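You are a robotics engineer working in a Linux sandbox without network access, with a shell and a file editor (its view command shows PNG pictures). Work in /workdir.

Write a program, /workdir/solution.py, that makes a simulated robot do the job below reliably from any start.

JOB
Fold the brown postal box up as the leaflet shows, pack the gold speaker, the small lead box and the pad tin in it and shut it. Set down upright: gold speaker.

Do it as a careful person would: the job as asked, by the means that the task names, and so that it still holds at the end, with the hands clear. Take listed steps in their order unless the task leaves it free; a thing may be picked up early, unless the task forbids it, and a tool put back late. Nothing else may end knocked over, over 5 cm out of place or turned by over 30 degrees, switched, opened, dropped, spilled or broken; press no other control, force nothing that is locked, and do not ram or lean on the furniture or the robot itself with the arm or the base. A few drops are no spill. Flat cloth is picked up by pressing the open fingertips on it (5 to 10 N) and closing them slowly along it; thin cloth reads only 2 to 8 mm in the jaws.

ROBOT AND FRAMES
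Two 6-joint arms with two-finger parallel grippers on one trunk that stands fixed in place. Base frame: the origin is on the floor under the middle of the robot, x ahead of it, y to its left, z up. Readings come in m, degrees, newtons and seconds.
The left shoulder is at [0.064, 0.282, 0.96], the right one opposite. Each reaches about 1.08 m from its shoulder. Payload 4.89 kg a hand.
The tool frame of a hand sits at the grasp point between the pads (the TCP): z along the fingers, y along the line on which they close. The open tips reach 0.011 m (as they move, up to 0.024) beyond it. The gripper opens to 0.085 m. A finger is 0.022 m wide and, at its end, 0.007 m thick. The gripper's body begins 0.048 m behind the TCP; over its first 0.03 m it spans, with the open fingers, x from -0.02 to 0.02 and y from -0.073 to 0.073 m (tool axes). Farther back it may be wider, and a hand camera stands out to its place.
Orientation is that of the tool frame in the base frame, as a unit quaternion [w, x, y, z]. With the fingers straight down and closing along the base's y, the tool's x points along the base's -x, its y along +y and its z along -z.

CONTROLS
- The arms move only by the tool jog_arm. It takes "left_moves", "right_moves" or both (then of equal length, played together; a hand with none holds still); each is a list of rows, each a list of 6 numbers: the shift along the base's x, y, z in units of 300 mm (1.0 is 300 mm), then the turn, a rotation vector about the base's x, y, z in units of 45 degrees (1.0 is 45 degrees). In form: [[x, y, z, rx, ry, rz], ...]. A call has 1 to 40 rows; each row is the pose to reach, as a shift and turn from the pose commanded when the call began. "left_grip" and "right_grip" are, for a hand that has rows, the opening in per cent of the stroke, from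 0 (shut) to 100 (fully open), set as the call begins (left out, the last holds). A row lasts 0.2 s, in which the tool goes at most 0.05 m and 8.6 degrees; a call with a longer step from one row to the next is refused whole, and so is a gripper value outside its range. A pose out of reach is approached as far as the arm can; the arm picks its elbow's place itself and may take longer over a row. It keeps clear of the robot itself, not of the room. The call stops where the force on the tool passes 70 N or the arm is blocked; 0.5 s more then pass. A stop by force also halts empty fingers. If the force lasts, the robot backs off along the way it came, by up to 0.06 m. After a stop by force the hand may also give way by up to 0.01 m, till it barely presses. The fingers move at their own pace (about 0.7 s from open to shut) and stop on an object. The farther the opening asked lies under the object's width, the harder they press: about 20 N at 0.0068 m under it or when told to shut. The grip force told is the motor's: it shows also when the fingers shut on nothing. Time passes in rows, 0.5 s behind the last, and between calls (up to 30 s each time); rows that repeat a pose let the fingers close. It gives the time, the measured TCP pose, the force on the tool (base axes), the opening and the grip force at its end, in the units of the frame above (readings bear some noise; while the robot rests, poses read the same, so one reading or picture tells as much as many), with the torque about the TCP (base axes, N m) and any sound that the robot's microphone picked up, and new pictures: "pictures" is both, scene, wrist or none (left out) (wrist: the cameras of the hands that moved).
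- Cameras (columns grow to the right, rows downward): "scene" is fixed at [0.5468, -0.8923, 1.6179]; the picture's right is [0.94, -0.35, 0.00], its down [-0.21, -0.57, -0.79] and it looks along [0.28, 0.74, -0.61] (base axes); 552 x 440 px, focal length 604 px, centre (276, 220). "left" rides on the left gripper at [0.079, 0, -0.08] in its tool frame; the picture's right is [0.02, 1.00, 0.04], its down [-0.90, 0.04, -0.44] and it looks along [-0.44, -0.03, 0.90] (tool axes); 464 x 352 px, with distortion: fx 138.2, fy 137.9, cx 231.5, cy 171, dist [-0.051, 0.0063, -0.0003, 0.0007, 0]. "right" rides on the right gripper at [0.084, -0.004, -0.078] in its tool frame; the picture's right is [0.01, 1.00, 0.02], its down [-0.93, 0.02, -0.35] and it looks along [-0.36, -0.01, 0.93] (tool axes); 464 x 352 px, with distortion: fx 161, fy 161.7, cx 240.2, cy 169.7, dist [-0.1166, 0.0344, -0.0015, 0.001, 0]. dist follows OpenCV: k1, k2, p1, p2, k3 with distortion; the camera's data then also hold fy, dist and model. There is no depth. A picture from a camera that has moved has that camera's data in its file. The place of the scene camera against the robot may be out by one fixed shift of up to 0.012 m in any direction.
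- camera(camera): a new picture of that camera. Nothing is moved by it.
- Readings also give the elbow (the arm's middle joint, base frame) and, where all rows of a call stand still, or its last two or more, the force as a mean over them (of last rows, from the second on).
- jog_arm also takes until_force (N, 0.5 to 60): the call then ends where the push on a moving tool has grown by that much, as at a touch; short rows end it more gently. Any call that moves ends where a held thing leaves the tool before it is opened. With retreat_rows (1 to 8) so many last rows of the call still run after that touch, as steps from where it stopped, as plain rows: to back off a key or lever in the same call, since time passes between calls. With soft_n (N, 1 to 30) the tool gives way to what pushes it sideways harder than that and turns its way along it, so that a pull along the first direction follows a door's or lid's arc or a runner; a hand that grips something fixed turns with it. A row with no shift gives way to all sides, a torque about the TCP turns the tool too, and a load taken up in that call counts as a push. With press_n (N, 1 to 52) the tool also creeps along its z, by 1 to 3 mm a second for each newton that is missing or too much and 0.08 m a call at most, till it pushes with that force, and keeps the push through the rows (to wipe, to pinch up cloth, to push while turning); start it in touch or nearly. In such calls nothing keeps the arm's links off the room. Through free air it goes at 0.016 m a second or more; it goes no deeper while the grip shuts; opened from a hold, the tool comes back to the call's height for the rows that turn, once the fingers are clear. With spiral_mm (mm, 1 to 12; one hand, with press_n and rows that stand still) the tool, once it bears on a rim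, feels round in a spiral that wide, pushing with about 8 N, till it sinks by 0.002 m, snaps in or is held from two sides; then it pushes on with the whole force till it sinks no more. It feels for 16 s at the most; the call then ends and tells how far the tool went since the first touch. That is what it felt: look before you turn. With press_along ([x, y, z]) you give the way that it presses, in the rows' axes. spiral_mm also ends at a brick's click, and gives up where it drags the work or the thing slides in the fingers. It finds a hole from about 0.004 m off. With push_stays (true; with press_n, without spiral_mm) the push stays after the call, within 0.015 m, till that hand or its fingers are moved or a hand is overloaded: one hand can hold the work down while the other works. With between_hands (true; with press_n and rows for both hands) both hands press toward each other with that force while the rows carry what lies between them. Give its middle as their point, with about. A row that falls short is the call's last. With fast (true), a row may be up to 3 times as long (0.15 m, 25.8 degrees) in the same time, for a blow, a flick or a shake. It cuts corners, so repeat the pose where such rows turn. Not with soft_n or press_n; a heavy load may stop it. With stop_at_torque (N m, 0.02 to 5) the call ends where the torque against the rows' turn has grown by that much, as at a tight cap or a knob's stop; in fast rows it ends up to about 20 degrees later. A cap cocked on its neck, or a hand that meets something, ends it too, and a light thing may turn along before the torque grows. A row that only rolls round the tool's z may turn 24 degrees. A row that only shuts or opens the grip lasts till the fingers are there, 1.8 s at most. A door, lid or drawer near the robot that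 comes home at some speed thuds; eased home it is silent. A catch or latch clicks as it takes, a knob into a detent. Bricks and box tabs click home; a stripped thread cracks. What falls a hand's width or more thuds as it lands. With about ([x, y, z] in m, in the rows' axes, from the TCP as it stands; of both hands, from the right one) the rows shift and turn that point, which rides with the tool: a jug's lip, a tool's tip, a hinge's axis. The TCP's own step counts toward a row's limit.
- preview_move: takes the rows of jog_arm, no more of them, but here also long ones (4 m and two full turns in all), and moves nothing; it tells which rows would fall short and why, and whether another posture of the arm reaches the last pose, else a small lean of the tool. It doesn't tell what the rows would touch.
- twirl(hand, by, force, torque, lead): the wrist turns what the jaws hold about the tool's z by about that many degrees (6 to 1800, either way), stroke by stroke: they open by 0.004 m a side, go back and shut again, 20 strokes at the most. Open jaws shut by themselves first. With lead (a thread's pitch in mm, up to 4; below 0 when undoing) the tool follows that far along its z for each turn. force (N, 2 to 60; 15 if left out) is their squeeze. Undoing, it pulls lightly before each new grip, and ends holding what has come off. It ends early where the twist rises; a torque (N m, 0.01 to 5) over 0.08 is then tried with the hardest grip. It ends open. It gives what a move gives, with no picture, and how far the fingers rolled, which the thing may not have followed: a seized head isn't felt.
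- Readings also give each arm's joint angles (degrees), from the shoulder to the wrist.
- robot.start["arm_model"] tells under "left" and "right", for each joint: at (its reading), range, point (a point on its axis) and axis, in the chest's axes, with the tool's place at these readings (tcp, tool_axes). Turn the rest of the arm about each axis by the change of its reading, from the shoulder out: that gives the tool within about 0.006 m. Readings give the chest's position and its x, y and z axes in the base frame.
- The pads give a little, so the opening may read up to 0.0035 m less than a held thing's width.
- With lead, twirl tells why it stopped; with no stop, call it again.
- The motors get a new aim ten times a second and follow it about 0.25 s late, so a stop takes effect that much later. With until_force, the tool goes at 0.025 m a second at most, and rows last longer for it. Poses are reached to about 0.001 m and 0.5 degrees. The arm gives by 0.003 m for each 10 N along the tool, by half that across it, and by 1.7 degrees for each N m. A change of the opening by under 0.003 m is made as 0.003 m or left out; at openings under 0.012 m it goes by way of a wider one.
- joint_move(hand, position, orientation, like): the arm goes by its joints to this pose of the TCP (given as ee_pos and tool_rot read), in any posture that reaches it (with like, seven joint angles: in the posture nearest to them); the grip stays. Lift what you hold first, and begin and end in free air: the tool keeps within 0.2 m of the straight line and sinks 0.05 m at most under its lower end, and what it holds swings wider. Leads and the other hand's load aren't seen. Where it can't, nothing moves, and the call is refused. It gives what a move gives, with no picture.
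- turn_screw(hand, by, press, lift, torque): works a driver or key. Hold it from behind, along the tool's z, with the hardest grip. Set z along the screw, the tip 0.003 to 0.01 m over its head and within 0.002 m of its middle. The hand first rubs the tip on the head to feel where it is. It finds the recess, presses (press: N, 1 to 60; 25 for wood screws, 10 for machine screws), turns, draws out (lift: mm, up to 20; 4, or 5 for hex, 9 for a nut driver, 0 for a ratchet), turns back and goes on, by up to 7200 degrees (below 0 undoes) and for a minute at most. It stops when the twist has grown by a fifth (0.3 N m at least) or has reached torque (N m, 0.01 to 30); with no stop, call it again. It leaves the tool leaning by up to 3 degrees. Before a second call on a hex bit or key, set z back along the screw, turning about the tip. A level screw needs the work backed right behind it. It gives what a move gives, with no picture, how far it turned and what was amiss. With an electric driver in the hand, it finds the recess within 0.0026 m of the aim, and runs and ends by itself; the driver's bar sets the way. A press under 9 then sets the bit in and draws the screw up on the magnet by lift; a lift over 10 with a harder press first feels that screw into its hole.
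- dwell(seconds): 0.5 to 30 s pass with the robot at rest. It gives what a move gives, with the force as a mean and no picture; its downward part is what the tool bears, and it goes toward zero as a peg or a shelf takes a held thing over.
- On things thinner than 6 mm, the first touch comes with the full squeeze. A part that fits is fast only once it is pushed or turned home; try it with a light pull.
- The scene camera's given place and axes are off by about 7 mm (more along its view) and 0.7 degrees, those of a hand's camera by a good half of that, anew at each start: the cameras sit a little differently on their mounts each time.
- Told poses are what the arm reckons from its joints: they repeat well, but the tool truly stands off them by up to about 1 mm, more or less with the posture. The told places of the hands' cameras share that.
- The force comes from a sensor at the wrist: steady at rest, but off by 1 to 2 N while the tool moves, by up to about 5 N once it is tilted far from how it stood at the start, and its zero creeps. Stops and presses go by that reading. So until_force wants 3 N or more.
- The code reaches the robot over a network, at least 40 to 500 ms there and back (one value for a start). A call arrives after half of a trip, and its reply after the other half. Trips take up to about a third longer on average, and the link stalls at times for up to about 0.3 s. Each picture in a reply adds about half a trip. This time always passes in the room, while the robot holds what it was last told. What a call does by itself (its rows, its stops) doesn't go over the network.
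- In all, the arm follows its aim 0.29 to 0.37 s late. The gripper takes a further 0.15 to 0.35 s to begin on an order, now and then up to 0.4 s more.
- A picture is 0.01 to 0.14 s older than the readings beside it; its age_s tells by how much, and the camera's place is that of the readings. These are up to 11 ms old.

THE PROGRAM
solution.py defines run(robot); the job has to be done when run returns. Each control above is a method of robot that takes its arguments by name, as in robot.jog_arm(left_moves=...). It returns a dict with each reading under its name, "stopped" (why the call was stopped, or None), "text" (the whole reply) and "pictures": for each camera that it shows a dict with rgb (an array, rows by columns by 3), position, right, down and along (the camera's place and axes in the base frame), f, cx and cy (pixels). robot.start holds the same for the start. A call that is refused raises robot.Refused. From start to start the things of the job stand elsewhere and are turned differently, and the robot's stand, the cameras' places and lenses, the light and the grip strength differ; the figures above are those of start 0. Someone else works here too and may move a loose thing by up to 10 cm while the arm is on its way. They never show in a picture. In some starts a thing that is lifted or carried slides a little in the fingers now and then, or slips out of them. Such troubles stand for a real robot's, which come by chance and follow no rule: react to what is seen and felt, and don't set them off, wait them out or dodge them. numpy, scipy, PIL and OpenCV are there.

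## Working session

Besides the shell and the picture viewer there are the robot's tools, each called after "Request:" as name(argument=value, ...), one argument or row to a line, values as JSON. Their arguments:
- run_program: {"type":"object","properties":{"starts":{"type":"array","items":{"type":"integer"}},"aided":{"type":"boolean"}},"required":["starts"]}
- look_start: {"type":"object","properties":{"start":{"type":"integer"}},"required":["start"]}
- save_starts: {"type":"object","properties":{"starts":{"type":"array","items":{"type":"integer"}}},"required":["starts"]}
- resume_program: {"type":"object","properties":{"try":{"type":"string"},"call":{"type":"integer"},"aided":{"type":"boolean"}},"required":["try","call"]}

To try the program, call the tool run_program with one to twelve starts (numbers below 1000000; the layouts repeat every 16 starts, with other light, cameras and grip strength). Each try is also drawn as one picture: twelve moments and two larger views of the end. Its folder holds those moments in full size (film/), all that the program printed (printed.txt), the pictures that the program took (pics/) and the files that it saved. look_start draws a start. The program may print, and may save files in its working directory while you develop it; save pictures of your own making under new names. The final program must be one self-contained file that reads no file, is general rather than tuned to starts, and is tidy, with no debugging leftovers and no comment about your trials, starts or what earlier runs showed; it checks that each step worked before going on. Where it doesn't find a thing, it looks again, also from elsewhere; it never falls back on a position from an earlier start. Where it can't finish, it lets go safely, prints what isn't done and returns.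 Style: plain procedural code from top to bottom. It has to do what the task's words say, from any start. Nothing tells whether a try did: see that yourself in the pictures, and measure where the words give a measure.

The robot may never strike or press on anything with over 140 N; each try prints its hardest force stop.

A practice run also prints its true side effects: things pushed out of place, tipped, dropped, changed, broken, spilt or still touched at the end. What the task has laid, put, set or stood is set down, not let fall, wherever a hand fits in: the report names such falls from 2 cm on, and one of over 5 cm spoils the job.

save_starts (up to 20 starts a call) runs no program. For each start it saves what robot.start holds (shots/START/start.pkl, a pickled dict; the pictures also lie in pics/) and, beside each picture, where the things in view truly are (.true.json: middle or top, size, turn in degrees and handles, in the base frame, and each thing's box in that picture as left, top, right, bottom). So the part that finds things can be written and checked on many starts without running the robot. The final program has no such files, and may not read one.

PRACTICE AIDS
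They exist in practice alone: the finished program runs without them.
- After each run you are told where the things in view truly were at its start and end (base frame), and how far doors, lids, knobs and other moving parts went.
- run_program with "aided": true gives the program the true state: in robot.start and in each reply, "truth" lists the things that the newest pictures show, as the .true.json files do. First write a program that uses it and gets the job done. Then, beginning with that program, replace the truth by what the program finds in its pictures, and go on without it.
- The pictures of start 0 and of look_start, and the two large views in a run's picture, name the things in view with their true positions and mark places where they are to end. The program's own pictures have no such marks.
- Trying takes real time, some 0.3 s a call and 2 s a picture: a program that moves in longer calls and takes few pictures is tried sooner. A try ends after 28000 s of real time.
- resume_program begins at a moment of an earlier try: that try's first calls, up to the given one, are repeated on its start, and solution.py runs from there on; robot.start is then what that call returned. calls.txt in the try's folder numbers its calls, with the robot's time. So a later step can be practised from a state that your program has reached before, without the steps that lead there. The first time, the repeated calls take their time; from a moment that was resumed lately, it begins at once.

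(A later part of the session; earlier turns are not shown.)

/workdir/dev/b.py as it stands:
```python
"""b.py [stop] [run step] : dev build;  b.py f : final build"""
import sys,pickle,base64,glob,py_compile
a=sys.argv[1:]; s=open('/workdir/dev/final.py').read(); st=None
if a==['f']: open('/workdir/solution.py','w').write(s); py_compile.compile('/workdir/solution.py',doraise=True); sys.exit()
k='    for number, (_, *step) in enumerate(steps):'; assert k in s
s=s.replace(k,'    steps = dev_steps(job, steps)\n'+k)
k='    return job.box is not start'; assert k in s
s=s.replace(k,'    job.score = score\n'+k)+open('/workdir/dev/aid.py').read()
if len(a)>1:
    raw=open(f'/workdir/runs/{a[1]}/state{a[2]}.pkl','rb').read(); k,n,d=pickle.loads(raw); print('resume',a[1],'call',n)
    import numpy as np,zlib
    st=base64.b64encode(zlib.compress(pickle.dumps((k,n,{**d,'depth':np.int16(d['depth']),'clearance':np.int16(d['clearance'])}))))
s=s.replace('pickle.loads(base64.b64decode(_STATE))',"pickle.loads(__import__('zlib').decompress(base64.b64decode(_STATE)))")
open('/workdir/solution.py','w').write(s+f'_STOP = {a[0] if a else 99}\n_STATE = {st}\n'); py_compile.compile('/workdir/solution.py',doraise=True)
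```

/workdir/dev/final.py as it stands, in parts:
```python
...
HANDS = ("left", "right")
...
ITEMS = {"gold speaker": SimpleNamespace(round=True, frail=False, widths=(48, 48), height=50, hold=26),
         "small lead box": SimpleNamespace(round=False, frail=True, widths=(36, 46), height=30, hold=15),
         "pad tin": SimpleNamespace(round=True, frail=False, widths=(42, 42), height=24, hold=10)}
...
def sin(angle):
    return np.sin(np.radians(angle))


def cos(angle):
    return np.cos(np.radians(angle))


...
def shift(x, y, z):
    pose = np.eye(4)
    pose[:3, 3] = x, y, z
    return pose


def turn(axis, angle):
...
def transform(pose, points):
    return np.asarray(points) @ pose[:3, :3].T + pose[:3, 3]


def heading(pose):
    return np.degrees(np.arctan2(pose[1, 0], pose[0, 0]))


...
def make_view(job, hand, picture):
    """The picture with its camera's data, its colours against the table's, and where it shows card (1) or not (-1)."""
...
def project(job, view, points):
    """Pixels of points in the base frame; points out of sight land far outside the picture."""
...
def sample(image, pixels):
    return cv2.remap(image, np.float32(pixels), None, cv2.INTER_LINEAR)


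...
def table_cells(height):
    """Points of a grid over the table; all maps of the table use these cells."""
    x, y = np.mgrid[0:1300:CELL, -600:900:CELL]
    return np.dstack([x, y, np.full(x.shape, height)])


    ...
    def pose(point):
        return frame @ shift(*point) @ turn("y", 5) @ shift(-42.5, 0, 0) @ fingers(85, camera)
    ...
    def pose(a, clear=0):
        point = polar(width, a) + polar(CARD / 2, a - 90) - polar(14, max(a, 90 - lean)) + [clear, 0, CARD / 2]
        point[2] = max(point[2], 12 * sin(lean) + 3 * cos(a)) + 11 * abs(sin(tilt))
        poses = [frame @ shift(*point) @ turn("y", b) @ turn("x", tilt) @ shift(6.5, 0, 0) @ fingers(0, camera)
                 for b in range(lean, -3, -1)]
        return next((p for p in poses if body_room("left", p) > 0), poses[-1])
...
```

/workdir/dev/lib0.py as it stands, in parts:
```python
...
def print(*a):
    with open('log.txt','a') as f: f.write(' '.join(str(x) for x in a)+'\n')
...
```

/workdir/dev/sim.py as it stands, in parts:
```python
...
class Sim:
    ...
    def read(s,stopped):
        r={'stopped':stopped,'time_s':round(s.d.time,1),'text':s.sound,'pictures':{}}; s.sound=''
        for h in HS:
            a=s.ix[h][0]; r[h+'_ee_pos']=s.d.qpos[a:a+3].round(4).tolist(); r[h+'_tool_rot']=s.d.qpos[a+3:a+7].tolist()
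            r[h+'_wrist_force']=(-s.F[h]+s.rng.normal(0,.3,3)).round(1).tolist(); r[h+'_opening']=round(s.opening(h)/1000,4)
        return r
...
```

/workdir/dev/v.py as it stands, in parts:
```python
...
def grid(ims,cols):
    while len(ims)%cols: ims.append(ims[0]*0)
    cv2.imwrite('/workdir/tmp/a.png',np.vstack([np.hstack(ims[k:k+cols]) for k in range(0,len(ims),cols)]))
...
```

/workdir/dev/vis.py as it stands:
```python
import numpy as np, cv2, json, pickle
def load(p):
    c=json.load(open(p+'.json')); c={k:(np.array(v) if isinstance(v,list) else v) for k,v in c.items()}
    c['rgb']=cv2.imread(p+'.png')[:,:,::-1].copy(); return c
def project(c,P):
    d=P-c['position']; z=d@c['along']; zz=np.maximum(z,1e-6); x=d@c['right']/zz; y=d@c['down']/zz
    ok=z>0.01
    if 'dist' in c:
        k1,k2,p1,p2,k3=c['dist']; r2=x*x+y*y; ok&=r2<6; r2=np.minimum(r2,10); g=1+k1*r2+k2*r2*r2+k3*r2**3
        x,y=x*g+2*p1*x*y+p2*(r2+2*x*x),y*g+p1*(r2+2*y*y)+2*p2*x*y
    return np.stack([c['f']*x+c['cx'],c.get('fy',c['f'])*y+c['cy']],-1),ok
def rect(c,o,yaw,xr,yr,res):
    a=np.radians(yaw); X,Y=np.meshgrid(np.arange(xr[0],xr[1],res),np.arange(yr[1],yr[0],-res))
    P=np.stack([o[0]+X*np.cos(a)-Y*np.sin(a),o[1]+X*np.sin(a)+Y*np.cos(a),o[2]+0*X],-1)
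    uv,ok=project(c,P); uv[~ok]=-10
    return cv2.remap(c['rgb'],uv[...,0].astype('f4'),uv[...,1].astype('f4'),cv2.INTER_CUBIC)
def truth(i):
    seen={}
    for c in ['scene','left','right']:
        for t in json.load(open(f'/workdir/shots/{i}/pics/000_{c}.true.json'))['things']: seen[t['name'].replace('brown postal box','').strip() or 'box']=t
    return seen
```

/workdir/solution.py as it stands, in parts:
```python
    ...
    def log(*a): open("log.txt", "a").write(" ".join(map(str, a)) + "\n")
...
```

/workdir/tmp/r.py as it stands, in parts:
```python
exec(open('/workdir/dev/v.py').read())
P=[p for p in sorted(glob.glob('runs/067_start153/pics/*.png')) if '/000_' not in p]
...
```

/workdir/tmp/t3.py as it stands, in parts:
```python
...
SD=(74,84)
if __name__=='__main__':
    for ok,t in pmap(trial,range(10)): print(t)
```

```bash
cd /workdir && python3 dev/b.py f && cat > tmp/d.py <<'E'
exec(open('/workdir/dev/v.py').read())
def cases():
    out=[]
    for f in sorted(glob.glob('runs/06[79]*/data.pkl')):
        data,j=pickle.load(open(f,'rb')); j.setdefault('brown',dict.fromkeys(HANDS,.12)); job=SimpleNamespace(**j)
        for k,d in enumerate(data):
            out.append((f[5:17]+'/%d'%k,job,d))
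    return out
if __name__=='__main__':
    ims=[]
    for n,job,d in cases():
        t=d['truth'][d['name']]
        print(n,d['name'],t['tilt'],t['yaw'],(1000*np.array(t['centre'])-job.box[:3,3]).round(),np.array(t['size'])*1000,list(d))
        if n[:3]=='069' and not n.startswith('069_start12'): continue
        if t['tilt']<5 or (n[:3]=='069' and int(n.split('/')[-1])%4): continue
        for h,p in d['close'][:3]:
            v=make_view(job,h,p); c=1000*np.array(t['centre']); x,y=np.mgrid[-75:75,-75:75]*.8
            im=np.uint8(sample(v.image,project(job,v,np.dstack([x+c[0],y+c[1],0*x+c[2]])))[...,::-1]).copy(); cv2.putText(im,n[:3]+n[9:]+' %d'%t['tilt'],(3,14),0,.4,(0,0,255)); ims.append(im)
    grid(ims,9)
E
python3 tmp/d.py
```

```text
067_start111/0 gold speaker 15 -59.0 [   1. -180.   28.] [47. 47. 49.] ['name', 'before', 'after', 'close', 'truth', 'q']
067_start111/1 small lead box 90 70.0 [  13. -102.   21.] [36. 46. 30.] ['name', 'before', 'after', 'close', 'truth', 'q']
067_start111/2 pad tin 87 -87.0 [-21. -82.  25.] [44. 44. 26.] ['name', 'before', 'after', 'close', 'truth', 'q']
067_start122/0 gold speaker 77 55.0 [ -97. -332.   32.] [47. 47. 49.] ['name', 'before', 'after', 'close', 'truth', 'q']
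067_start122/1 small lead box 0 38.0 [-42. -98.  19.] [36. 46. 30.] ['name', 'before', 'after', 'close', 'truth', 'q']
067_start126/0 gold speaker 0 -55.0 [ -49. -149.   28.] [48. 48. 49.] ['name', 'before', 'after', 'close', 'truth', 'q']
067_start126/1 small lead box 180 106.0 [  48. -210.   15.] [36. 46. 30.] ['name', 'before', 'after', 'close', 'truth', 'q']
067_start126/2 pad tin 0 19.0 [ -10. -124.   15.] [43. 43. 24.] ['name', 'before', 'after', 'close', 'truth', 'q']
067_start129/0 gold speaker 0 144.0 [-35. -83.  29.] [50. 50. 52.] ['name', 'before', 'after', 'close', 'truth', 'q']
067_start129/1 small lead box 90 -112.0 [ 17. -83.  26.] [36. 46. 30.] ['name', 'before', 'after', 'close', 'truth', 'q']
067_start129/2 pad tin 86 127.0 [14. -7. 22.] [38. 38. 25.] ['name', 'before', 'after', 'close', 'truth', 'q']
067_start149/0 gold speaker 90 28.0 [ -74. -329.   28.] [48. 48. 50.] ['name', 'before', 'after', 'close', 'truth', 'q']
067_start149/1 small lead box 90 175.0 [   6. -186.   21.] [36. 46. 30.] ['name', 'before', 'after', 'close', 'truth', 'q']
067_start149/2 pad tin 0 -97.0 [-11. -93.  16.] [44. 44. 25.] ['name', 'before', 'after', 'close', 'truth', 'q']
067_start84//0 gold speaker 90 -84.0 [  34. -174.   24.] [50. 50. 52.] ['name', 'before', 'after', 'close', 'truth', 'q']
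067_start84//1 small lead box 90 107.0 [ -14. -144.   21.] [36. 46. 30.] ['name', 'before', 'after', 'close', 'truth', 'q']
067_start84//2 pad tin 86 -104.0 [ -54. -348.   23.] [40. 40. 23.] ['name', 'before', 'after', 'close', 'truth', 'q']
067_start90//0 gold speaker 0 -25.0 [ -73. -153.   25.] [47. 47. 49.] ['name', 'before', 'after', 'close', 'truth', 'q']
067_start90//1 small lead box 47 34.0 [ -44. -192.   34.] [36. 46. 30.] ['name', 'before', 'after', 'close', 'truth', 'q']
067_start90//2 pad tin 0 9.0 [-46. -55.  16.] [43. 43. 23.] ['name', 'before', 'after', 'close', 'truth', 'q']
069_start120/0 gold speaker 90 90.0 [  -9. -157.   28.] [49. 49. 51.] ['name', 'close', 'truth', 'near']
069_start120/1 gold speaker 0 -175.0 [  -9. -159.   29.] [49. 49. 51.] ['name', 'close', 'truth', 'near']
069_start120/2 gold speaker 90 91.0 [  -8. -159.   28.] [49. 49. 51.] ['name', 'close', 'truth', 'near']
069_start120/3 gold speaker 0 -174.0 [  -9. -159.   29.] [49. 49. 51.] ['name', 'close', 'truth', 'near']
069_start120/4 small lead box 90 90.0 [  -3. -159.   27.] [36. 46. 30.] ['name', 'close', 'truth', 'near']
069_start120/5 small lead box 0 -90.0 [  -3. -159.   19.] [36. 46. 30.] ['name', 'close', 'truth', 'near']
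069_start120/6 small lead box 90 90.0 [  -3. -160.   27.] [36. 46. 30.] ['name', 'close', 'truth', 'near']
069_start120/7 small lead box 0 -90.0 [  -3. -159.   19.] [36. 46. 30.] ['name', 'close', 'truth', 'near']
069_start120/8 pad tin 86 -107.0 [  -0. -161.   25.] [42. 42. 25.] ['name', 'close', 'truth', 'near']
069_start120/9 pad tin 0 11.0 [  -2. -160.   16.] [42. 42. 25.] ['name', 'close', 'truth', 'near']
069_start120/10 pad tin 86 -110.0 [  -1. -160.   25.] [42. 42. 25.] ['name', 'close', 'truth', 'near']
069_start120/11 pad tin 0 11.0 [  -2. -160.   16.] [42. 42. 25.] ['name', 'close', 'truth', 'near']
069_start126/0 gold speaker 90 90.0 [  -8. -158.   27.] [48. 48. 49.] ['name', 'close', 'truth', 'near']
069_start126/1 gold speaker 0 -21.0 [  -9. -159.   28.] [48. 48. 49.] ['name', 'close', 'truth', 'near']
069_start126/2 gold speaker 90 90.0 [  -9. -160.   27.] [48. 48. 49.] ['name', 'close', 'truth', 'near']
069_start126/3 gold speaker 0 -19.0 [ -10. -160.   28.] [48. 48. 49.] ['name', 'close', 'truth', 'near']
069_start126/4 small lead box 90 -97.0 [ -10. -159.   21.] [36. 46. 30.] ['name', 'close', 'truth', 'near']
069_start126/5 small lead box 0 0.0 [  -9. -160.   18.] [36. 46. 30.] ['name', 'close', 'truth', 'near']
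069_start126/6 small lead box 90 -96.0 [  -9. -160.   21.] [36. 46. 30.] ['name', 'close', 'truth', 'near']
069_start126/7 small lead box 0 0.0 [  -9. -160.   18.] [36. 46. 30.] ['name', 'close', 'truth', 'near']
069_start126/8 pad tin 86 134.0 [  -6. -162.   24.] [43. 43. 24.] ['name', 'close', 'truth', 'near']
069_start126/9 pad tin 0 -6.0 [  -9. -160.   15.] [43. 43. 24.] ['name', 'close', 'truth', 'near']
069_start126/10 pad tin 86 118.0 [  -7. -161.   24.] [43. 43. 24.] ['name', 'close', 'truth', 'near']
069_start126/11 pad tin 0 -9.0 [  -9. -160.   15.] [43. 43. 24.] ['name', 'close', 'truth', 'near']
069_start149/0 gold speaker 90 90.0 [  -7. -157.   28.] [48. 48. 50.] ['name', 'close', 'truth', 'near']
069_start149/1 gold speaker 0 -6.0 [  -7. -159.   29.] [48. 48. 50.] ['name', 'close', 'truth', 'near']
069_start149/2 gold speaker 90 90.0 [  -7. -160.   28.] [48. 48. 50.] ['name', 'close', 'truth', 'near']
069_start149/3 gold speaker 0 -6.0 [  -8. -159.   29.] [48. 48. 50.] ['name', 'close', 'truth', 'near']
069_start149/4 small lead box 90 -90.0 [  -7. -160.   22.] [36. 46. 30.] ['name', 'close', 'truth', 'near']
069_start149/5 small lead box 0 -180.0 [  -6. -160.   19.] [36. 46. 30.] ['name', 'close', 'truth', 'near']
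069_start149/6 small lead box 90 -90.0 [  -7. -160.   22.] [36. 46. 30.] ['name', 'close', 'truth', 'near']
069_start149/7 small lead box 0 -180.0 [  -6. -160.   18.] [36. 46. 30.] ['name', 'close', 'truth', 'near']
069_start149/8 pad tin 86 90.0 [  -5. -159.   25.] [44. 44. 25.] ['name', 'close', 'truth', 'near']
069_start149/9 pad tin 0 -84.0 [  -7. -161.   16.] [44. 44. 25.] ['name', 'close', 'truth', 'near']
069_start149/10 pad tin 86 92.0 [  -5. -160.   25.] [44. 44. 25.] ['name', 'close', 'truth', 'near']
069_start149/11 pad tin 0 -81.0 [  -7. -160.   16.] [44. 44. 25.] ['name', 'close', 'truth', 'near']
069_start153/0 gold speaker 90 90.0 [  -3. -158.   28.] [50. 50. 52.] ['name', 'close', 'truth', 'near']
069_start153/1 gold speaker 0 -109.0 [  -4. -158.   30.] [50. 50. 52.] ['name', 'close', 'truth', 'near']
069_start153/2 gold speaker 90 90.0 [  -4. -158.   28.] [50. 50. 52.] ['name', 'close', 'truth', 'near']
069_start153/3 gold speaker 0 -110.0 [  -4. -158.   30.] [50. 50. 52.] ['name', 'close', 'truth', 'near']
069_start153/4 small lead box 90 91.0 [  -3. -158.   22.] [36. 46. 30.] ['name', 'close', 'truth', 'near']
069_start153/5 small lead box 0 0.0 [  -3. -159.   19.] [36. 46. 30.] ['name', 'close', 'truth', 'near']
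069_start153/6 small lead box 90 -94.0 [  -3. -159.   22.] [36. 46. 30.] ['name', 'close', 'truth', 'near']
069_start153/7 small lead box 0 0.0 [  -3. -159.   19.] [36. 46. 30.] ['name', 'close', 'truth', 'near']
069_start153/8 pad tin 86 88.0 [   1. -160.   25.] [43. 43. 23.] ['name', 'close', 'truth', 'near']
069_start153/9 pad tin 0 -112.0 [  -2. -159.   15.] [43. 43. 23.] ['name', 'close', 'truth', 'near']
069_start153/10 pad tin 86 85.0 [   1. -161.   25.] [43. 43. 23.] ['name', 'close', 'truth', 'near']
069_start153/11 pad tin 0 -116.0 [  -3. -159.   15.] [43. 43. 23.] ['name', 'close', 'truth', 'near']
```

View /workdir/tmp/a.png

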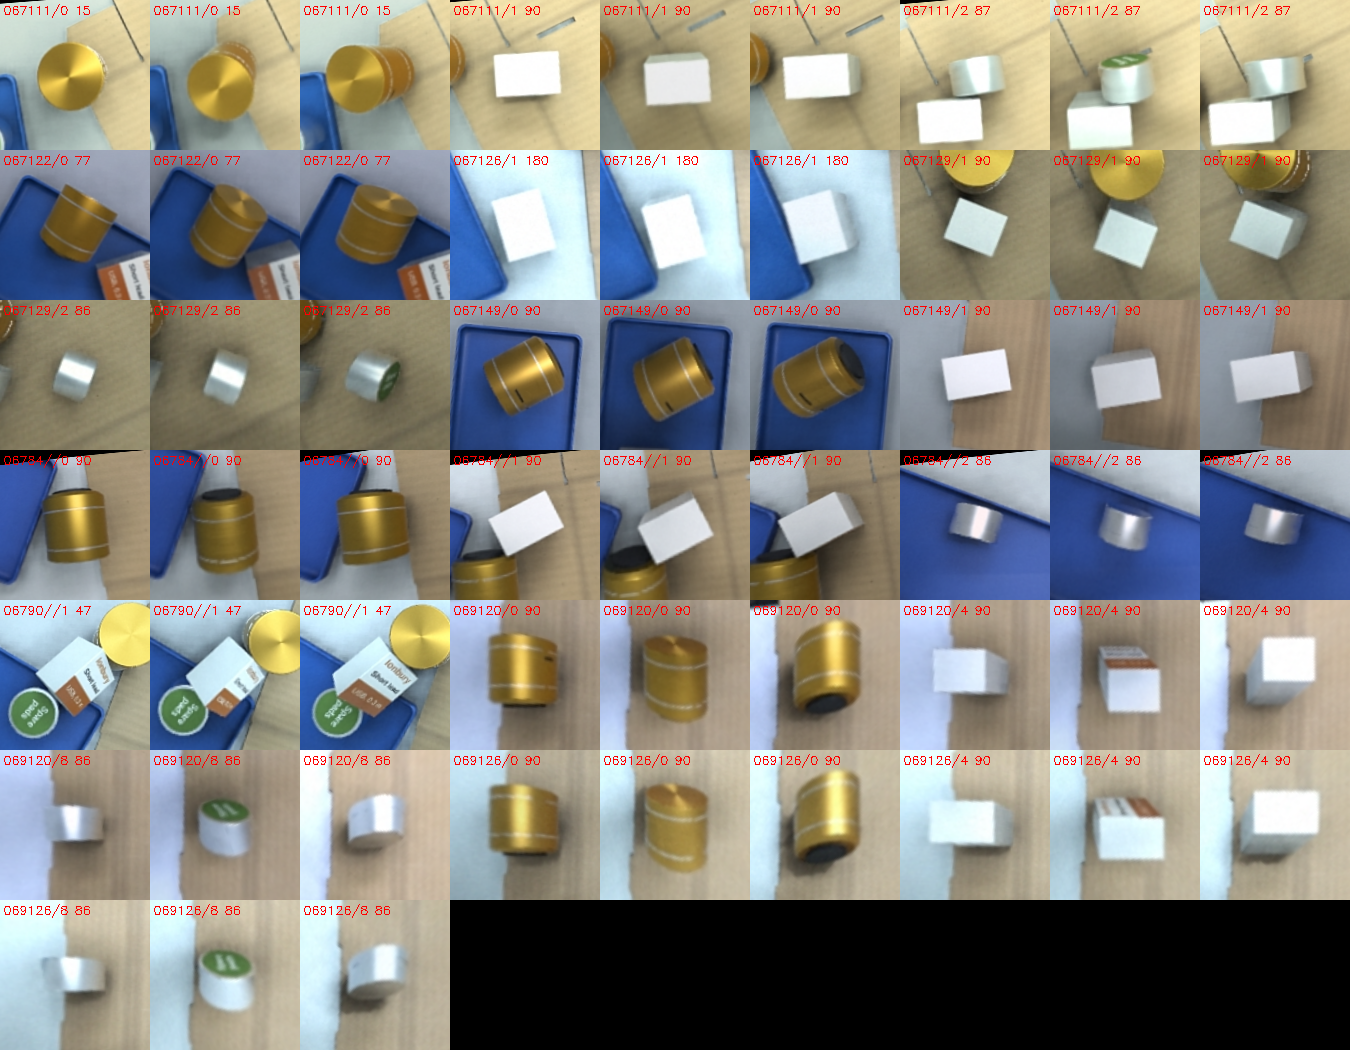

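```bash
cd /workdir && cat > tmp/f.py <<'E'
def changed_places(job, before, after):
    """The three places on the table where the views differ the most."""
    cells = table_cells(job.box[2, 3] + 20)
    change = 0
    for views in zip(before, after):
        a, b = (sample(view.colours, project(job, view, cells)) for view in views)
        change += cv2.GaussianBlur(np.abs(a - b).max(-1).clip(0, 0.3) * ((a * b).max(-1) > 0), (0, 0), 3)
    for _ in range(3):
        place = cells[np.unravel_index(change.argmax(), change.shape)]
        change *= np.linalg.norm(cells - place, axis=-1) > 50
        yield place


def spot_shape(job, views, item, near):
    """Fits the item's outline to the edges seen near a place: the score, its foot, and its extents along the foot's axes."""
    x, y = np.mgrid[-60:61, -60:61] * 1.5
    cells = np.dstack([x + near[0], y + near[1], np.full(x.shape, job.box[2, 3] + 22)])
    edges = []
    for view in views:
        ahead, across = np.gradient(np.log(sample(view.colours, project(job, view, cells)) + 0.2), axis=(0, 1))
        grain = ((ahead + 1j * across) ** 2).mean(-1)
        grain /= np.abs(grain) + EPS ** 2
        edges.append(cv2.GaussianBlur(np.float32(np.dstack([grain.real, grain.imag])), (0, 0), BL))
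    (a, b), c = item.widths, item.height
    ring = [(cos(k) / 2, sin(k) / 2) for k in range(0, 360, 15)] if item.round else list(product((-0.5, 0.5), repeat=2))
    found = []
    for size, angle in product({(a, b, c), (c, a, b), (c, b, a)}, range(-90, 90, 4)):
        body = np.array([(*point, end) for point in ring for end in (-0.5, 0.5)])[:, ::1 if size[2] == c else -1]
        points = transform(shift(0, 0, size[2] / 2 - 20) @ turn("z", angle), body * size)
        score = 0
        for view, seen in zip(views, edges):
            eye = view.pose[:3, 3] - cells[60, 60]
            hull = cv2.convexHull(np.float32(eye + (points - eye) * eye[2] / (eye[2] - points[:, 2:]))[:, :2].copy())[:, 0] / 1.5 + 35
            outline = np.zeros((71, 71, 2), np.float32)
            for p, q in zip(hull, np.roll(hull, 1, 0)):
                slope = 2 * np.arctan2(*(q - p)[::-1])
                cv2.line(outline, np.int32(16 * p[::-1]), np.int32(16 * q[::-1]), (-np.cos(slope), -np.sin(slope)), shift=4)
            score += cv2.matchTemplate(seen, outline, cv2.TM_CCORR) / np.sum(outline ** 2) / len(views)
        i, j = np.unravel_index(score.argmax(), score.shape)
        found.append((score[i, j], shift(*cells[i + 35, j + 35] - [0, 0, 20]) @ turn("z", angle), size))
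    job.all = {s: round(max(f[0] for f in found if f[2] == s), 2) for s in {f[2] for f in found}}
    return max(found, key=lambda entry: entry[0])
E
cat > tmp/e.py <<'E'
__name__='x'; exec(open('tmp/d.py').read()); exec(open('tmp/f.py').read())
EPS,BL=float(sys.argv[1]),float(sys.argv[2]); rng=np.random.default_rng(0); bad=0; M=[]
for n,job,d in cases():
    t=d['truth'][d['name']]; c=1000*np.array(t['centre']); item=ITEMS[d['name']]; ch=''
    if 'before' in d:
        B,A=([make_view(job,h,p) for h,p in d[k]] for k in('before','after'))
        ch=[int(np.linalg.norm((p-c)[:2])) for p in changed_places(job,B,A)]
    V=[make_view(job,h,p) for h,p in d['close']]; near=c+np.r_[rng.uniform(-20,20,2),0]; t0=time.time()
    s,foot,size=spot_shape(job,V,item,near); s,foot,size=spot_shape(job,V,item,foot[:3,3])
    ok=(size[2]==item.height)==(abs(t['tilt']-90)>45) and np.linalg.norm((foot[:3,3]-c)[:2])<6; bad+=not ok
    m=sorted(job.all.values()); M.append(m[-1]-m[-2])
    if len(sys.argv)>3 or not ok: print(n,d['name'][:5],t['tilt'],t['yaw'],'|',ok,(foot[:3,3]-c)[:2].round(),size,round(heading(foot)),[float('%.2f'%k) for k in m],ch,'%.1f'%(time.time()-t0))
print(bad,np.percentile(M,[0,10,50]))
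E
python3 tmp/e.py 0.02 0.8 v
```

```text
Traceback (most recent call last):
  File "/workdir/tmp/e.py", line 9, in <module>
    s,foot,size=spot_shape(job,V,item,near); s,foot,size=spot_shape(job,V,item,foot[:3,3])
                ~~~~~~~~~~^^^^^^^^^^^^^^^^^
  File "<string>", line 37, in spot_shape
cv2.error: OpenCV(4.12.0) :-1: error: (-5:Bad argument) in function 'line'
> Overload resolution failed:
>  - Scalar value for argument 'color' is not numeric
>  - Scalar value for argument 'color' is not numeric
```

```bash
cd /workdir && sed -i 's/slope = 2 \* np.arctan2(\*(q - p)\[::-1\])/slope = 2 * float(np.arctan2(*(q - p)[::-1]))/' tmp/f.py && python3 tmp/e.py 0.02 0.8 v
```

```text
067_start111/0 gold  15 -59.0 | True [-1. -3.] (48, 48, 50) -86 [0.37, 0.6] [241, 4, 291] 0.9
067_start111/1 small 90 70.0 | True [-0.  0.] (30, 46, 36) 2 [0.47, 0.53, 0.76] [237, 8, 42] 1.4
067_start111/2 pad t 87 -87.0 | True [1. 2.] (24, 42, 42) 10 [0.34, 0.58] [188, 2, 191] 1.0
067_start122/0 gold  77 55.0 | True [-2.  2.] (50, 48, 48) -30 [0.41, 0.69] [727, 718, 778] 1.0
067_start122/1 small 0 38.0 | True [0. 1.] (36, 46, 30) 38 [0.51, 0.52, 0.75] [4, 171, 713] 1.3
067_start126/0 gold  0 -55.0 | True [ 1. -2.] (48, 48, 50) -22 [0.35, 0.76] [10, 218, 42] 1.0
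067_start126/1 small 180 106.0 | True [-1. -1.] (36, 46, 30) -74 [0.34, 0.4, 0.62] [121, 8, 1052] 1.4
067_start126/2 pad t 0 19.0 | True [2. 1.] (42, 42, 24) 86 [0.5, 0.76] [196, 2, 148] 1.0
067_start129/0 gold  0 144.0 | True [3. 0.] (48, 48, 50) 70 [0.35, 0.67] [170, 2, 220] 0.9
067_start129/1 small 90 -112.0 | True [ 1. -0.] (30, 36, 46) -22 [0.42, 0.43, 0.73] [192, 13, 37] 1.4
067_start129/2 pad t 86 127.0 | True [-2. -0.] (24, 42, 42) 70 [0.39, 0.48] [269, 6, 726] 1.0
067_start149/0 gold  90 28.0 | True [ 1. -0.] (50, 48, 48) -62 [0.5, 0.82] [5, 49, 210] 1.0
067_start149/1 small 90 175.0 | True [0. 1.] (30, 46, 36) 10 [0.44, 0.53, 0.76] [3, 168, 47] 1.4
067_start149/2 pad t 0 -97.0 | True [ 0. -0.] (42, 42, 24) 62 [0.53, 0.78] [4, 269, 221] 1.0
067_start84//0 gold  90 -84.0 | True [-0.  0.] (50, 48, 48) 6 [0.45, 0.72] [3, 92, 54] 1.0
067_start84//1 small 90 107.0 | True [-1.  0.] (30, 46, 36) 26 [0.38, 0.46, 0.71] [6, 202, 47] 1.3
067_start84//2 pad t 86 -104.0 | True [-3. -0.] (24, 42, 42) -14 [0.48, 0.58] [2, 49, 841] 1.0
067_start90//0 gold  0 -25.0 | True [-0. -0.] (48, 48, 50) -62 [0.33, 0.55] [17, 211, 160] 1.0
067_start90//1 small 47 34.0 | False [ 26. -32.] (36, 46, 30) 50 [0.32, 0.36, 0.36] [24, 96, 737] 1.4
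067_start90//2 pad t 0 9.0 | True [1. 2.] (42, 42, 24) -90 [0.43, 0.73] [2, 175, 648] 1.0
069_start120/0 gold  90 90.0 | True [-2.  0.] (50, 48, 48) -2 [0.42, 0.68]  1.1
069_start120/1 gold  0 -175.0 | True [ 1. -0.] (48, 48, 50) -86 [0.43, 0.67]  1.0
069_start120/2 gold  90 91.0 | True [-3.  1.] (50, 48, 48) 2 [0.41, 0.68]  1.1
069_start120/3 gold  0 -174.0 | True [-0.  0.] (48, 48, 50) -78 [0.44, 0.65]  1.0
069_start120/4 small 90 90.0 | True [-0.  1.] (30, 36, 46) -2 [0.3, 0.32, 0.64]  1.4
069_start120/5 small 0 -90.0 | True [-1.  0.] (36, 46, 30) -90 [0.39, 0.54, 0.62]  1.4
069_start120/6 small 90 90.0 | True [0. 0.] (30, 36, 46) -2 [0.31, 0.33, 0.64]  1.4
069_start120/7 small 0 -90.0 | True [-1. -0.] (36, 46, 30) -90 [0.39, 0.52, 0.59]  1.4
069_start120/8 pad t 86 -107.0 | True [-0. -0.] (24, 42, 42) 2 [0.39, 0.56]  1.1
069_start120/9 pad t 0 11.0 | True [-0.  0.] (42, 42, 24) -74 [0.49, 0.59]  1.0
069_start120/10 pad t 86 -110.0 | True [ 1. -0.] (24, 42, 42) 2 [0.4, 0.56]  1.0
069_start120/11 pad t 0 11.0 | True [-1.  0.] (42, 42, 24) -74 [0.48, 0.6]  1.1
069_start126/0 gold  90 90.0 | True [-2.  1.] (50, 48, 48) 2 [0.33, 0.63]  1.1
069_start126/1 gold  0 -21.0 | True [-0.  1.] (48, 48, 50) -46 [0.44, 0.65]  1.0
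069_start126/2 gold  90 90.0 | True [-2.  1.] (50, 48, 48) 2 [0.34, 0.63]  1.1
069_start126/3 gold  0 -19.0 | True [1. 1.] (48, 48, 50) -50 [0.43, 0.7]  1.1
069_start126/4 small 90 -97.0 | True [-1.  0.] (30, 46, 36) -2 [0.38, 0.41, 0.64]  1.3
069_start126/5 small 0 0.0 | True [-0.  0.] (36, 46, 30) -2 [0.33, 0.44, 0.62]  1.3
069_start126/6 small 90 -96.0 | True [-1.  0.] (30, 46, 36) -2 [0.39, 0.42, 0.64]  1.4
069_start126/7 small 0 0.0 | True [-0. -0.] (36, 46, 30) 2 [0.33, 0.44, 0.62]  1.4
069_start126/8 pad t 86 134.0 | True [ 1. -2.] (24, 42, 42) 6 [0.4, 0.54]  1.0
069_start126/9 pad t 0 -6.0 | True [-0.  1.] (42, 42, 24) -78 [0.47, 0.65]  1.0
069_start126/10 pad t 86 118.0 | True [ 1. -1.] (24, 42, 42) 6 [0.39, 0.55]  1.1
069_start126/11 pad t 0 -9.0 | True [-1.  1.] (42, 42, 24) -58 [0.47, 0.65]  1.0
069_start149/0 gold  90 90.0 | True [-2.  0.] (50, 48, 48) 2 [0.39, 0.6]  1.0
069_start149/1 gold  0 -6.0 | True [1. 1.] (48, 48, 50) -70 [0.39, 0.67]  1.0
069_start149/2 gold  90 90.0 | True [-1.  1.] (50, 48, 48) 2 [0.38, 0.62]  0.8
069_start149/3 gold  0 -6.0 | True [1. 0.] (48, 48, 50) -70 [0.38, 0.69]  0.8
069_start149/4 small 90 -90.0 | True [-1.  1.] (30, 46, 36) 2 [0.39, 0.43, 0.67]  1.1
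069_start149/5 small 0 -180.0 | True [1. 1.] (36, 46, 30) -2 [0.33, 0.43, 0.6]  1.1
069_start149/6 small 90 -90.0 | True [ 1. -0.] (30, 46, 36) 2 [0.38, 0.41, 0.67]  1.1
069_start149/7 small 0 -180.0 | True [0. 0.] (36, 46, 30) -2 [0.33, 0.43, 0.6]  1.2
069_start149/8 pad t 86 90.0 | True [1. 0.] (24, 42, 42) 6 [0.41, 0.51]  1.0
069_start149/9 pad t 0 -84.0 | True [1. 1.] (42, 42, 24) -34 [0.5, 0.64]  0.9
069_start149/10 pad t 86 92.0 | True [1. 0.] (24, 42, 42) 6 [0.4, 0.52]  0.9
069_start149/11 pad t 0 -81.0 | True [0. 1.] (42, 42, 24) -42 [0.48, 0.64]  1.0
069_start153/0 gold  90 90.0 | True [-2.  0.] (50, 48, 48) -2 [0.38, 0.66]  0.9
069_start153/1 gold  0 -109.0 | True [1. 1.] (48, 48, 50) -54 [0.39, 0.67]  0.9
069_start153/2 gold  90 90.0 | True [-1.  1.] (50, 48, 48) 2 [0.39, 0.67]  1.0
069_start153/3 gold  0 -110.0 | True [ 0. -1.] (48, 48, 50) -38 [0.38, 0.68]  1.1
069_start153/4 small 90 91.0 | True [-0.  0.] (30, 46, 36) -2 [0.3, 0.43, 0.65]  1.2
069_start153/5 small 0 0.0 | True [1. 1.] (36, 46, 30) 2 [0.33, 0.44, 0.65]  1.2
069_start153/6 small 90 -94.0 | True [-1.  0.] (30, 46, 36) -2 [0.31, 0.42, 0.63]  1.2
069_start153/7 small 0 0.0 | True [1. 1.] (36, 46, 30) 2 [0.3, 0.43, 0.63]  1.2
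069_start153/8 pad t 86 88.0 | True [ 1. -1.] (24, 42, 42) -2 [0.34, 0.51]  0.9
069_start153/9 pad t 0 -112.0 | True [0. 1.] (42, 42, 24) -78 [0.44, 0.6]  0.9
069_start153/10 pad t 86 85.0 | True [ 0. -1.] (24, 42, 42) -2 [0.34, 0.53]  0.9
069_start153/11 pad t 0 -116.0 | True [1. 1.] (42, 42, 24) -58 [0.45, 0.6]  0.9
1 [0.   0.11 0.22]
```

```bash
cd /workdir && cat > tmp/g.py <<'E'
__name__='x'; exec(open('tmp/d.py').read()); exec(open('tmp/f.py').read())
ims=[]
for n,job,d in cases():
    if 'before' not in d: continue
    t=d['truth'][d['name']]; c=1000*np.array(t['centre'])
    B,A=([make_view(job,h,p) for h,p in d[k]][1] for k in('before','after'))
    cells = table_cells(job.box[2, 3] + 20)
    a, b = (sample(cv2.GaussianBlur(view.colours,(0,0),1), project(job, view, cells)) for view in (A,B))
    ch = cv2.GaussianBlur(np.float32((np.abs(a - b).max(-1)>0.1) & ((a * b).max(-1) > 0)), (0, 0), 3)
    ch*=(np.linalg.norm(cells-A.pose[:3,3],axis=-1)<520)
    im=cv2.cvtColor(np.uint8(255*ch),cv2.COLOR_GRAY2BGR); cv2.circle(im,np.int32((c-cells[0,0])[1::-1]/5),7,(0,0,255)); ims.append(np.hstack([im[20:200,30:220],np.uint8(np.clip(a[20:200,30:220,::-1]*190,0,255))]))
    o=[]
    for _ in range(4):
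        p=cells[np.unravel_index(ch.argmax(),ch.shape)]; o.append('%3d:%.2f'%(np.linalg.norm((p-c)[:2]),ch.max())); ch*=np.linalg.norm(cells-p,axis=-1)>55
    print(n,d['name'][:5],o)
grid(ims,4)
E
python3 tmp/g.py; for a in "0.01 0.8" "0.04 0.8" "0.02 0.5" "0.02 1.2"; do python3 tmp/e.py $a | tail -3 & done; wait
```

```text
067_start111/0 gold  ['246:1.00', '  4:0.95', '208:0.65', '302:0.60']
067_start111/1 small ['  3:1.00', '232:0.95', ' 55:0.49', '425:0.45']
067_start111/2 pad t ['204:1.00', '220:1.00', '284:1.00', '237:1.00']
067_start122/0 gold  ['224:1.00', '279:1.00', '335:1.00', '392:1.00']
067_start122/1 small ['186:0.98', '  9:0.92', '504:0.48', '447:0.46']
067_start126/0 gold  ['213:1.00', ' 10:0.94', '265:0.50', '166:0.46']
067_start126/1 small ['138:0.98', '  4:0.83', ' 89:0.25', '137:0.23']
067_start126/2 pad t ['193:0.90', '  7:0.90', '415:0.28', '365:0.26']
067_start129/0 gold  ['171:0.99', '  7:0.96', '473:0.44', '144:0.43']
067_start129/1 small ['350:1.00', '295:1.00', '243:1.00', '244:1.00']
067_start129/2 pad t ['258:0.99', ' 86:0.81', '210:0.75', '  5:0.74']
067_start149/0 gold  ['  5:0.95', ' 55:0.87', '141:0.45', ' 53:0.36']
067_start149/1 small ['163:0.97', '  7:0.93', '218:0.26', '440:0.22']
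067_start149/2 pad t ['262:0.96', '  2:0.93', '316:0.18', '207:0.15']
067_start84//0 gold  ['  8:1.00', ' 97:0.97', ' 53:0.90', '411:0.79']
067_start84//1 small ['197:0.99', '  6:0.84', '357:0.44', '225:0.35']
067_start84//2 pad t ['  9:0.87', ' 49:0.84', '447:0.21', '190:0.14']
067_start90//0 gold  ['116:1.00', '205:1.00', '175:0.99', '256:0.96']
067_start90//1 small [' 96:0.95', ' 10:0.88', '407:0.47', '460:0.43']
067_start90//2 pad t ['521:1.00', '462:1.00', '493:1.00', '433:1.00']
067_start90//1 small 47 34.0 | False [ 26. -34.] (36, 46, 30) 58 [0.35, 0.38, 0.38] [24, 96, 737] 2.9
1 [0.   0.1  0.22]
067_start90//1 small 47 34.0 | False [ 26. -34.] (36, 46, 30) 58 [0.31, 0.33, 0.34] [24, 96, 737] 2.9
1 [0.01 0.1  0.17]
067_start90//1 small 47 34.0 | False [ 26. -32.] (36, 46, 30) 50 [0.36, 0.37, 0.39] [24, 96, 737] 2.8
1 [0.02 0.12 0.25]
067_start90//1 small 47 34.0 | False [ 26. -32.] (36, 46, 30) 54 [0.29, 0.33, 0.33] [24, 96, 737] 2.9
1 [0.   0.1  0.19]
```

View /workdir/tmp/a.png

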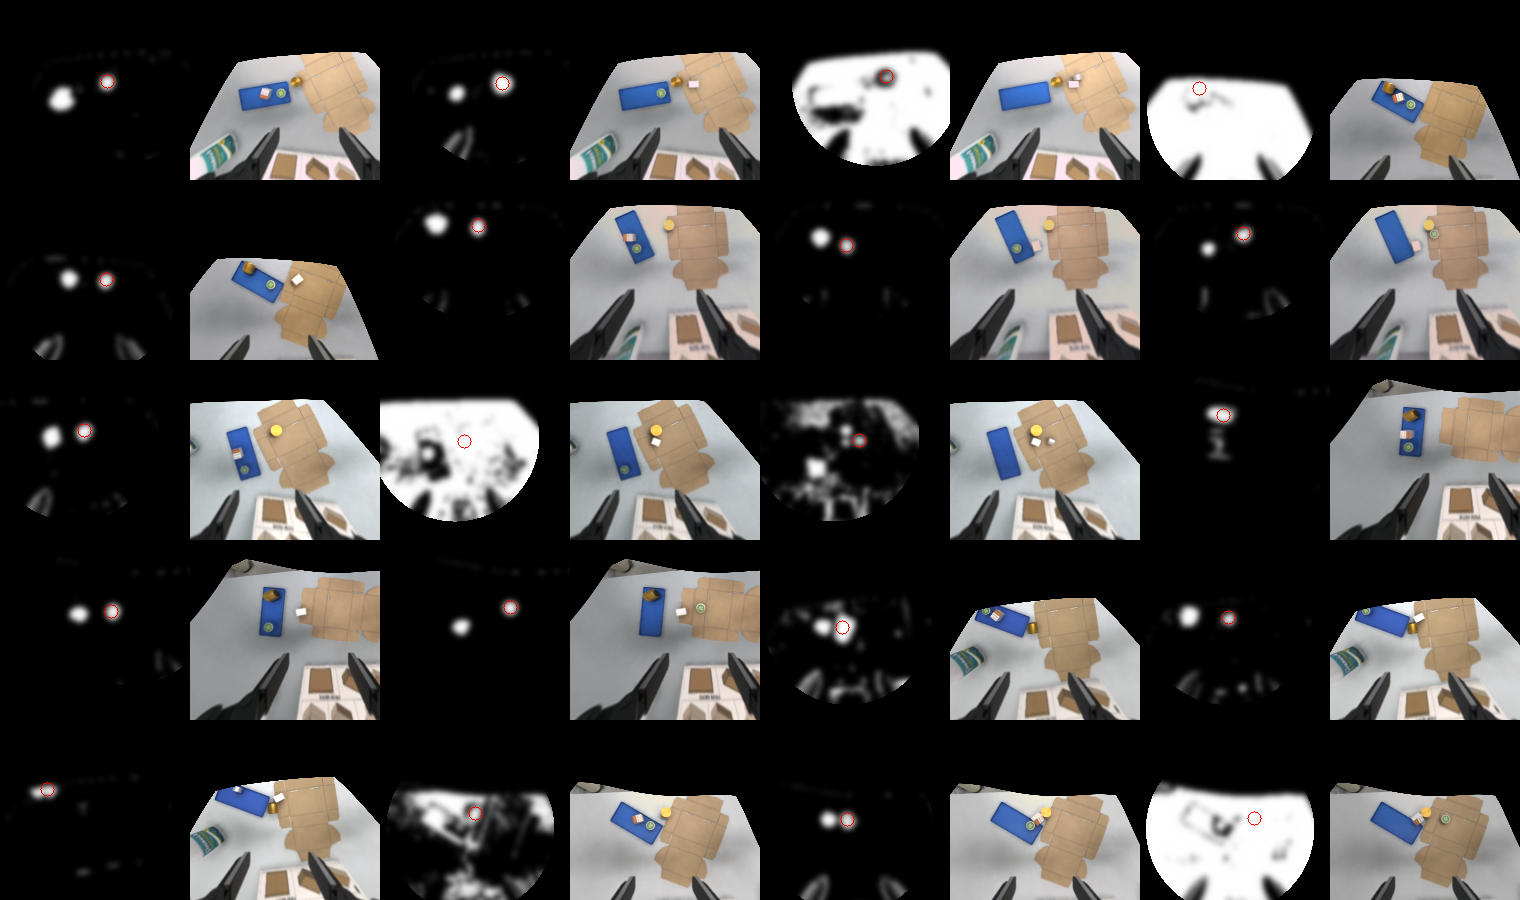

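```bash
cd /workdir && cat > tmp/g.py <<'E'
__name__='x'; exec(open('tmp/d.py').read()); exec(open('tmp/f.py').read())
ims=[]
for n,job,d in cases():
    if 'before' not in d: continue
    t=d['truth'][d['name']]; c=1000*np.array(t['centre'])
    B,A=([make_view(job,h,p) for h,p in d[k]][1] for k in('before','after'))
    cells = table_cells(job.box[2, 3] + 20)
    ratio = cv2.GaussianBlur(np.log((A.image + 15) / (B.image + 15)), (0, 0), 1)
    ch = np.abs(ratio - np.median(ratio, axis=(0, 1))).max(-1).clip(0.05, 0.25) - 0.05
    ch = cv2.GaussianBlur(sample(ch, project(job, A, cells)), (0, 0), 3) * (transform(np.linalg.inv(A.pose), cells)[..., 1] < 130)*5
    im=cv2.cvtColor(np.uint8(255*ch),cv2.COLOR_GRAY2BGR); cv2.circle(im,np.int32((c-cells[0,0])[1::-1]/5),7,(0,0,255)); ims.append(np.hstack([im[20:200,:300]]))
    o=[]
    for _ in range(4):
        p=cells[np.unravel_index(ch.argmax(),ch.shape)]; o.append('%3d:%.2f'%(np.linalg.norm((p-c)[:2]),ch.max())); ch*=np.linalg.norm(cells-p,axis=-1)>55
    print(n,d['name'][:5],o)
grid(ims,5)
E
python3 tmp/g.py
```

```text
067_start111/0 gold  ['255:0.99', '  4:0.95', '495:0.66', '203:0.58']
067_start111/1 small ['232:0.96', '  3:0.83', '577:0.57', '520:0.44']
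067_start111/2 pad t ['191:0.91', '  6:0.66', '582:0.26', '428:0.20']
067_start122/0 gold  [' 49:0.99', '  8:0.94', ' 62:0.52', ' 99:0.48']
067_start122/1 small ['186:0.95', '  7:0.88', '282:0.48', '218:0.40']
067_start126/0 gold  ['218:0.98', ' 13:0.84', '270:0.43', '163:0.35']
067_start126/1 small ['136:0.95', ' 15:0.49', '191:0.24', '310:0.18']
067_start126/2 pad t ['193:0.91', ' 10:0.64', '239:0.27', '242:0.25']
067_start129/0 gold  ['171:0.98', '  7:0.95', '442:0.63', '535:0.60']
067_start129/1 small ['192:0.94', '  3:0.86', '220:0.26', '479:0.16']
067_start129/2 pad t ['265:0.85', '  9:0.76', '293:0.17', '302:0.15']
067_start149/0 gold  ['  5:0.96', ' 50:0.88', '146:0.49', '202:0.36']
067_start149/1 small ['168:0.95', '  2:0.84', '340:0.31', '113:0.28']
067_start149/2 pad t ['269:0.94', '  2:0.70', '213:0.31', '409:0.27']
067_start84//0 gold  ['102:0.98', '  3:0.96', '184:0.51', '379:0.46']
067_start84//1 small ['202:0.95', '  6:0.85', '257:0.35', '169:0.32']
067_start84//2 pad t ['  2:0.81', ' 54:0.77', '188:0.24', '110:0.21']
067_start90//0 gold  ['211:0.98', '  6:0.93', ' 63:0.67', '156:0.60']
067_start90//1 small [' 91:0.94', ' 15:0.80', '320:0.48', '380:0.39']
067_start90//2 pad t ['175:0.87', ' 10:0.71', '452:0.47', '350:0.34']
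```

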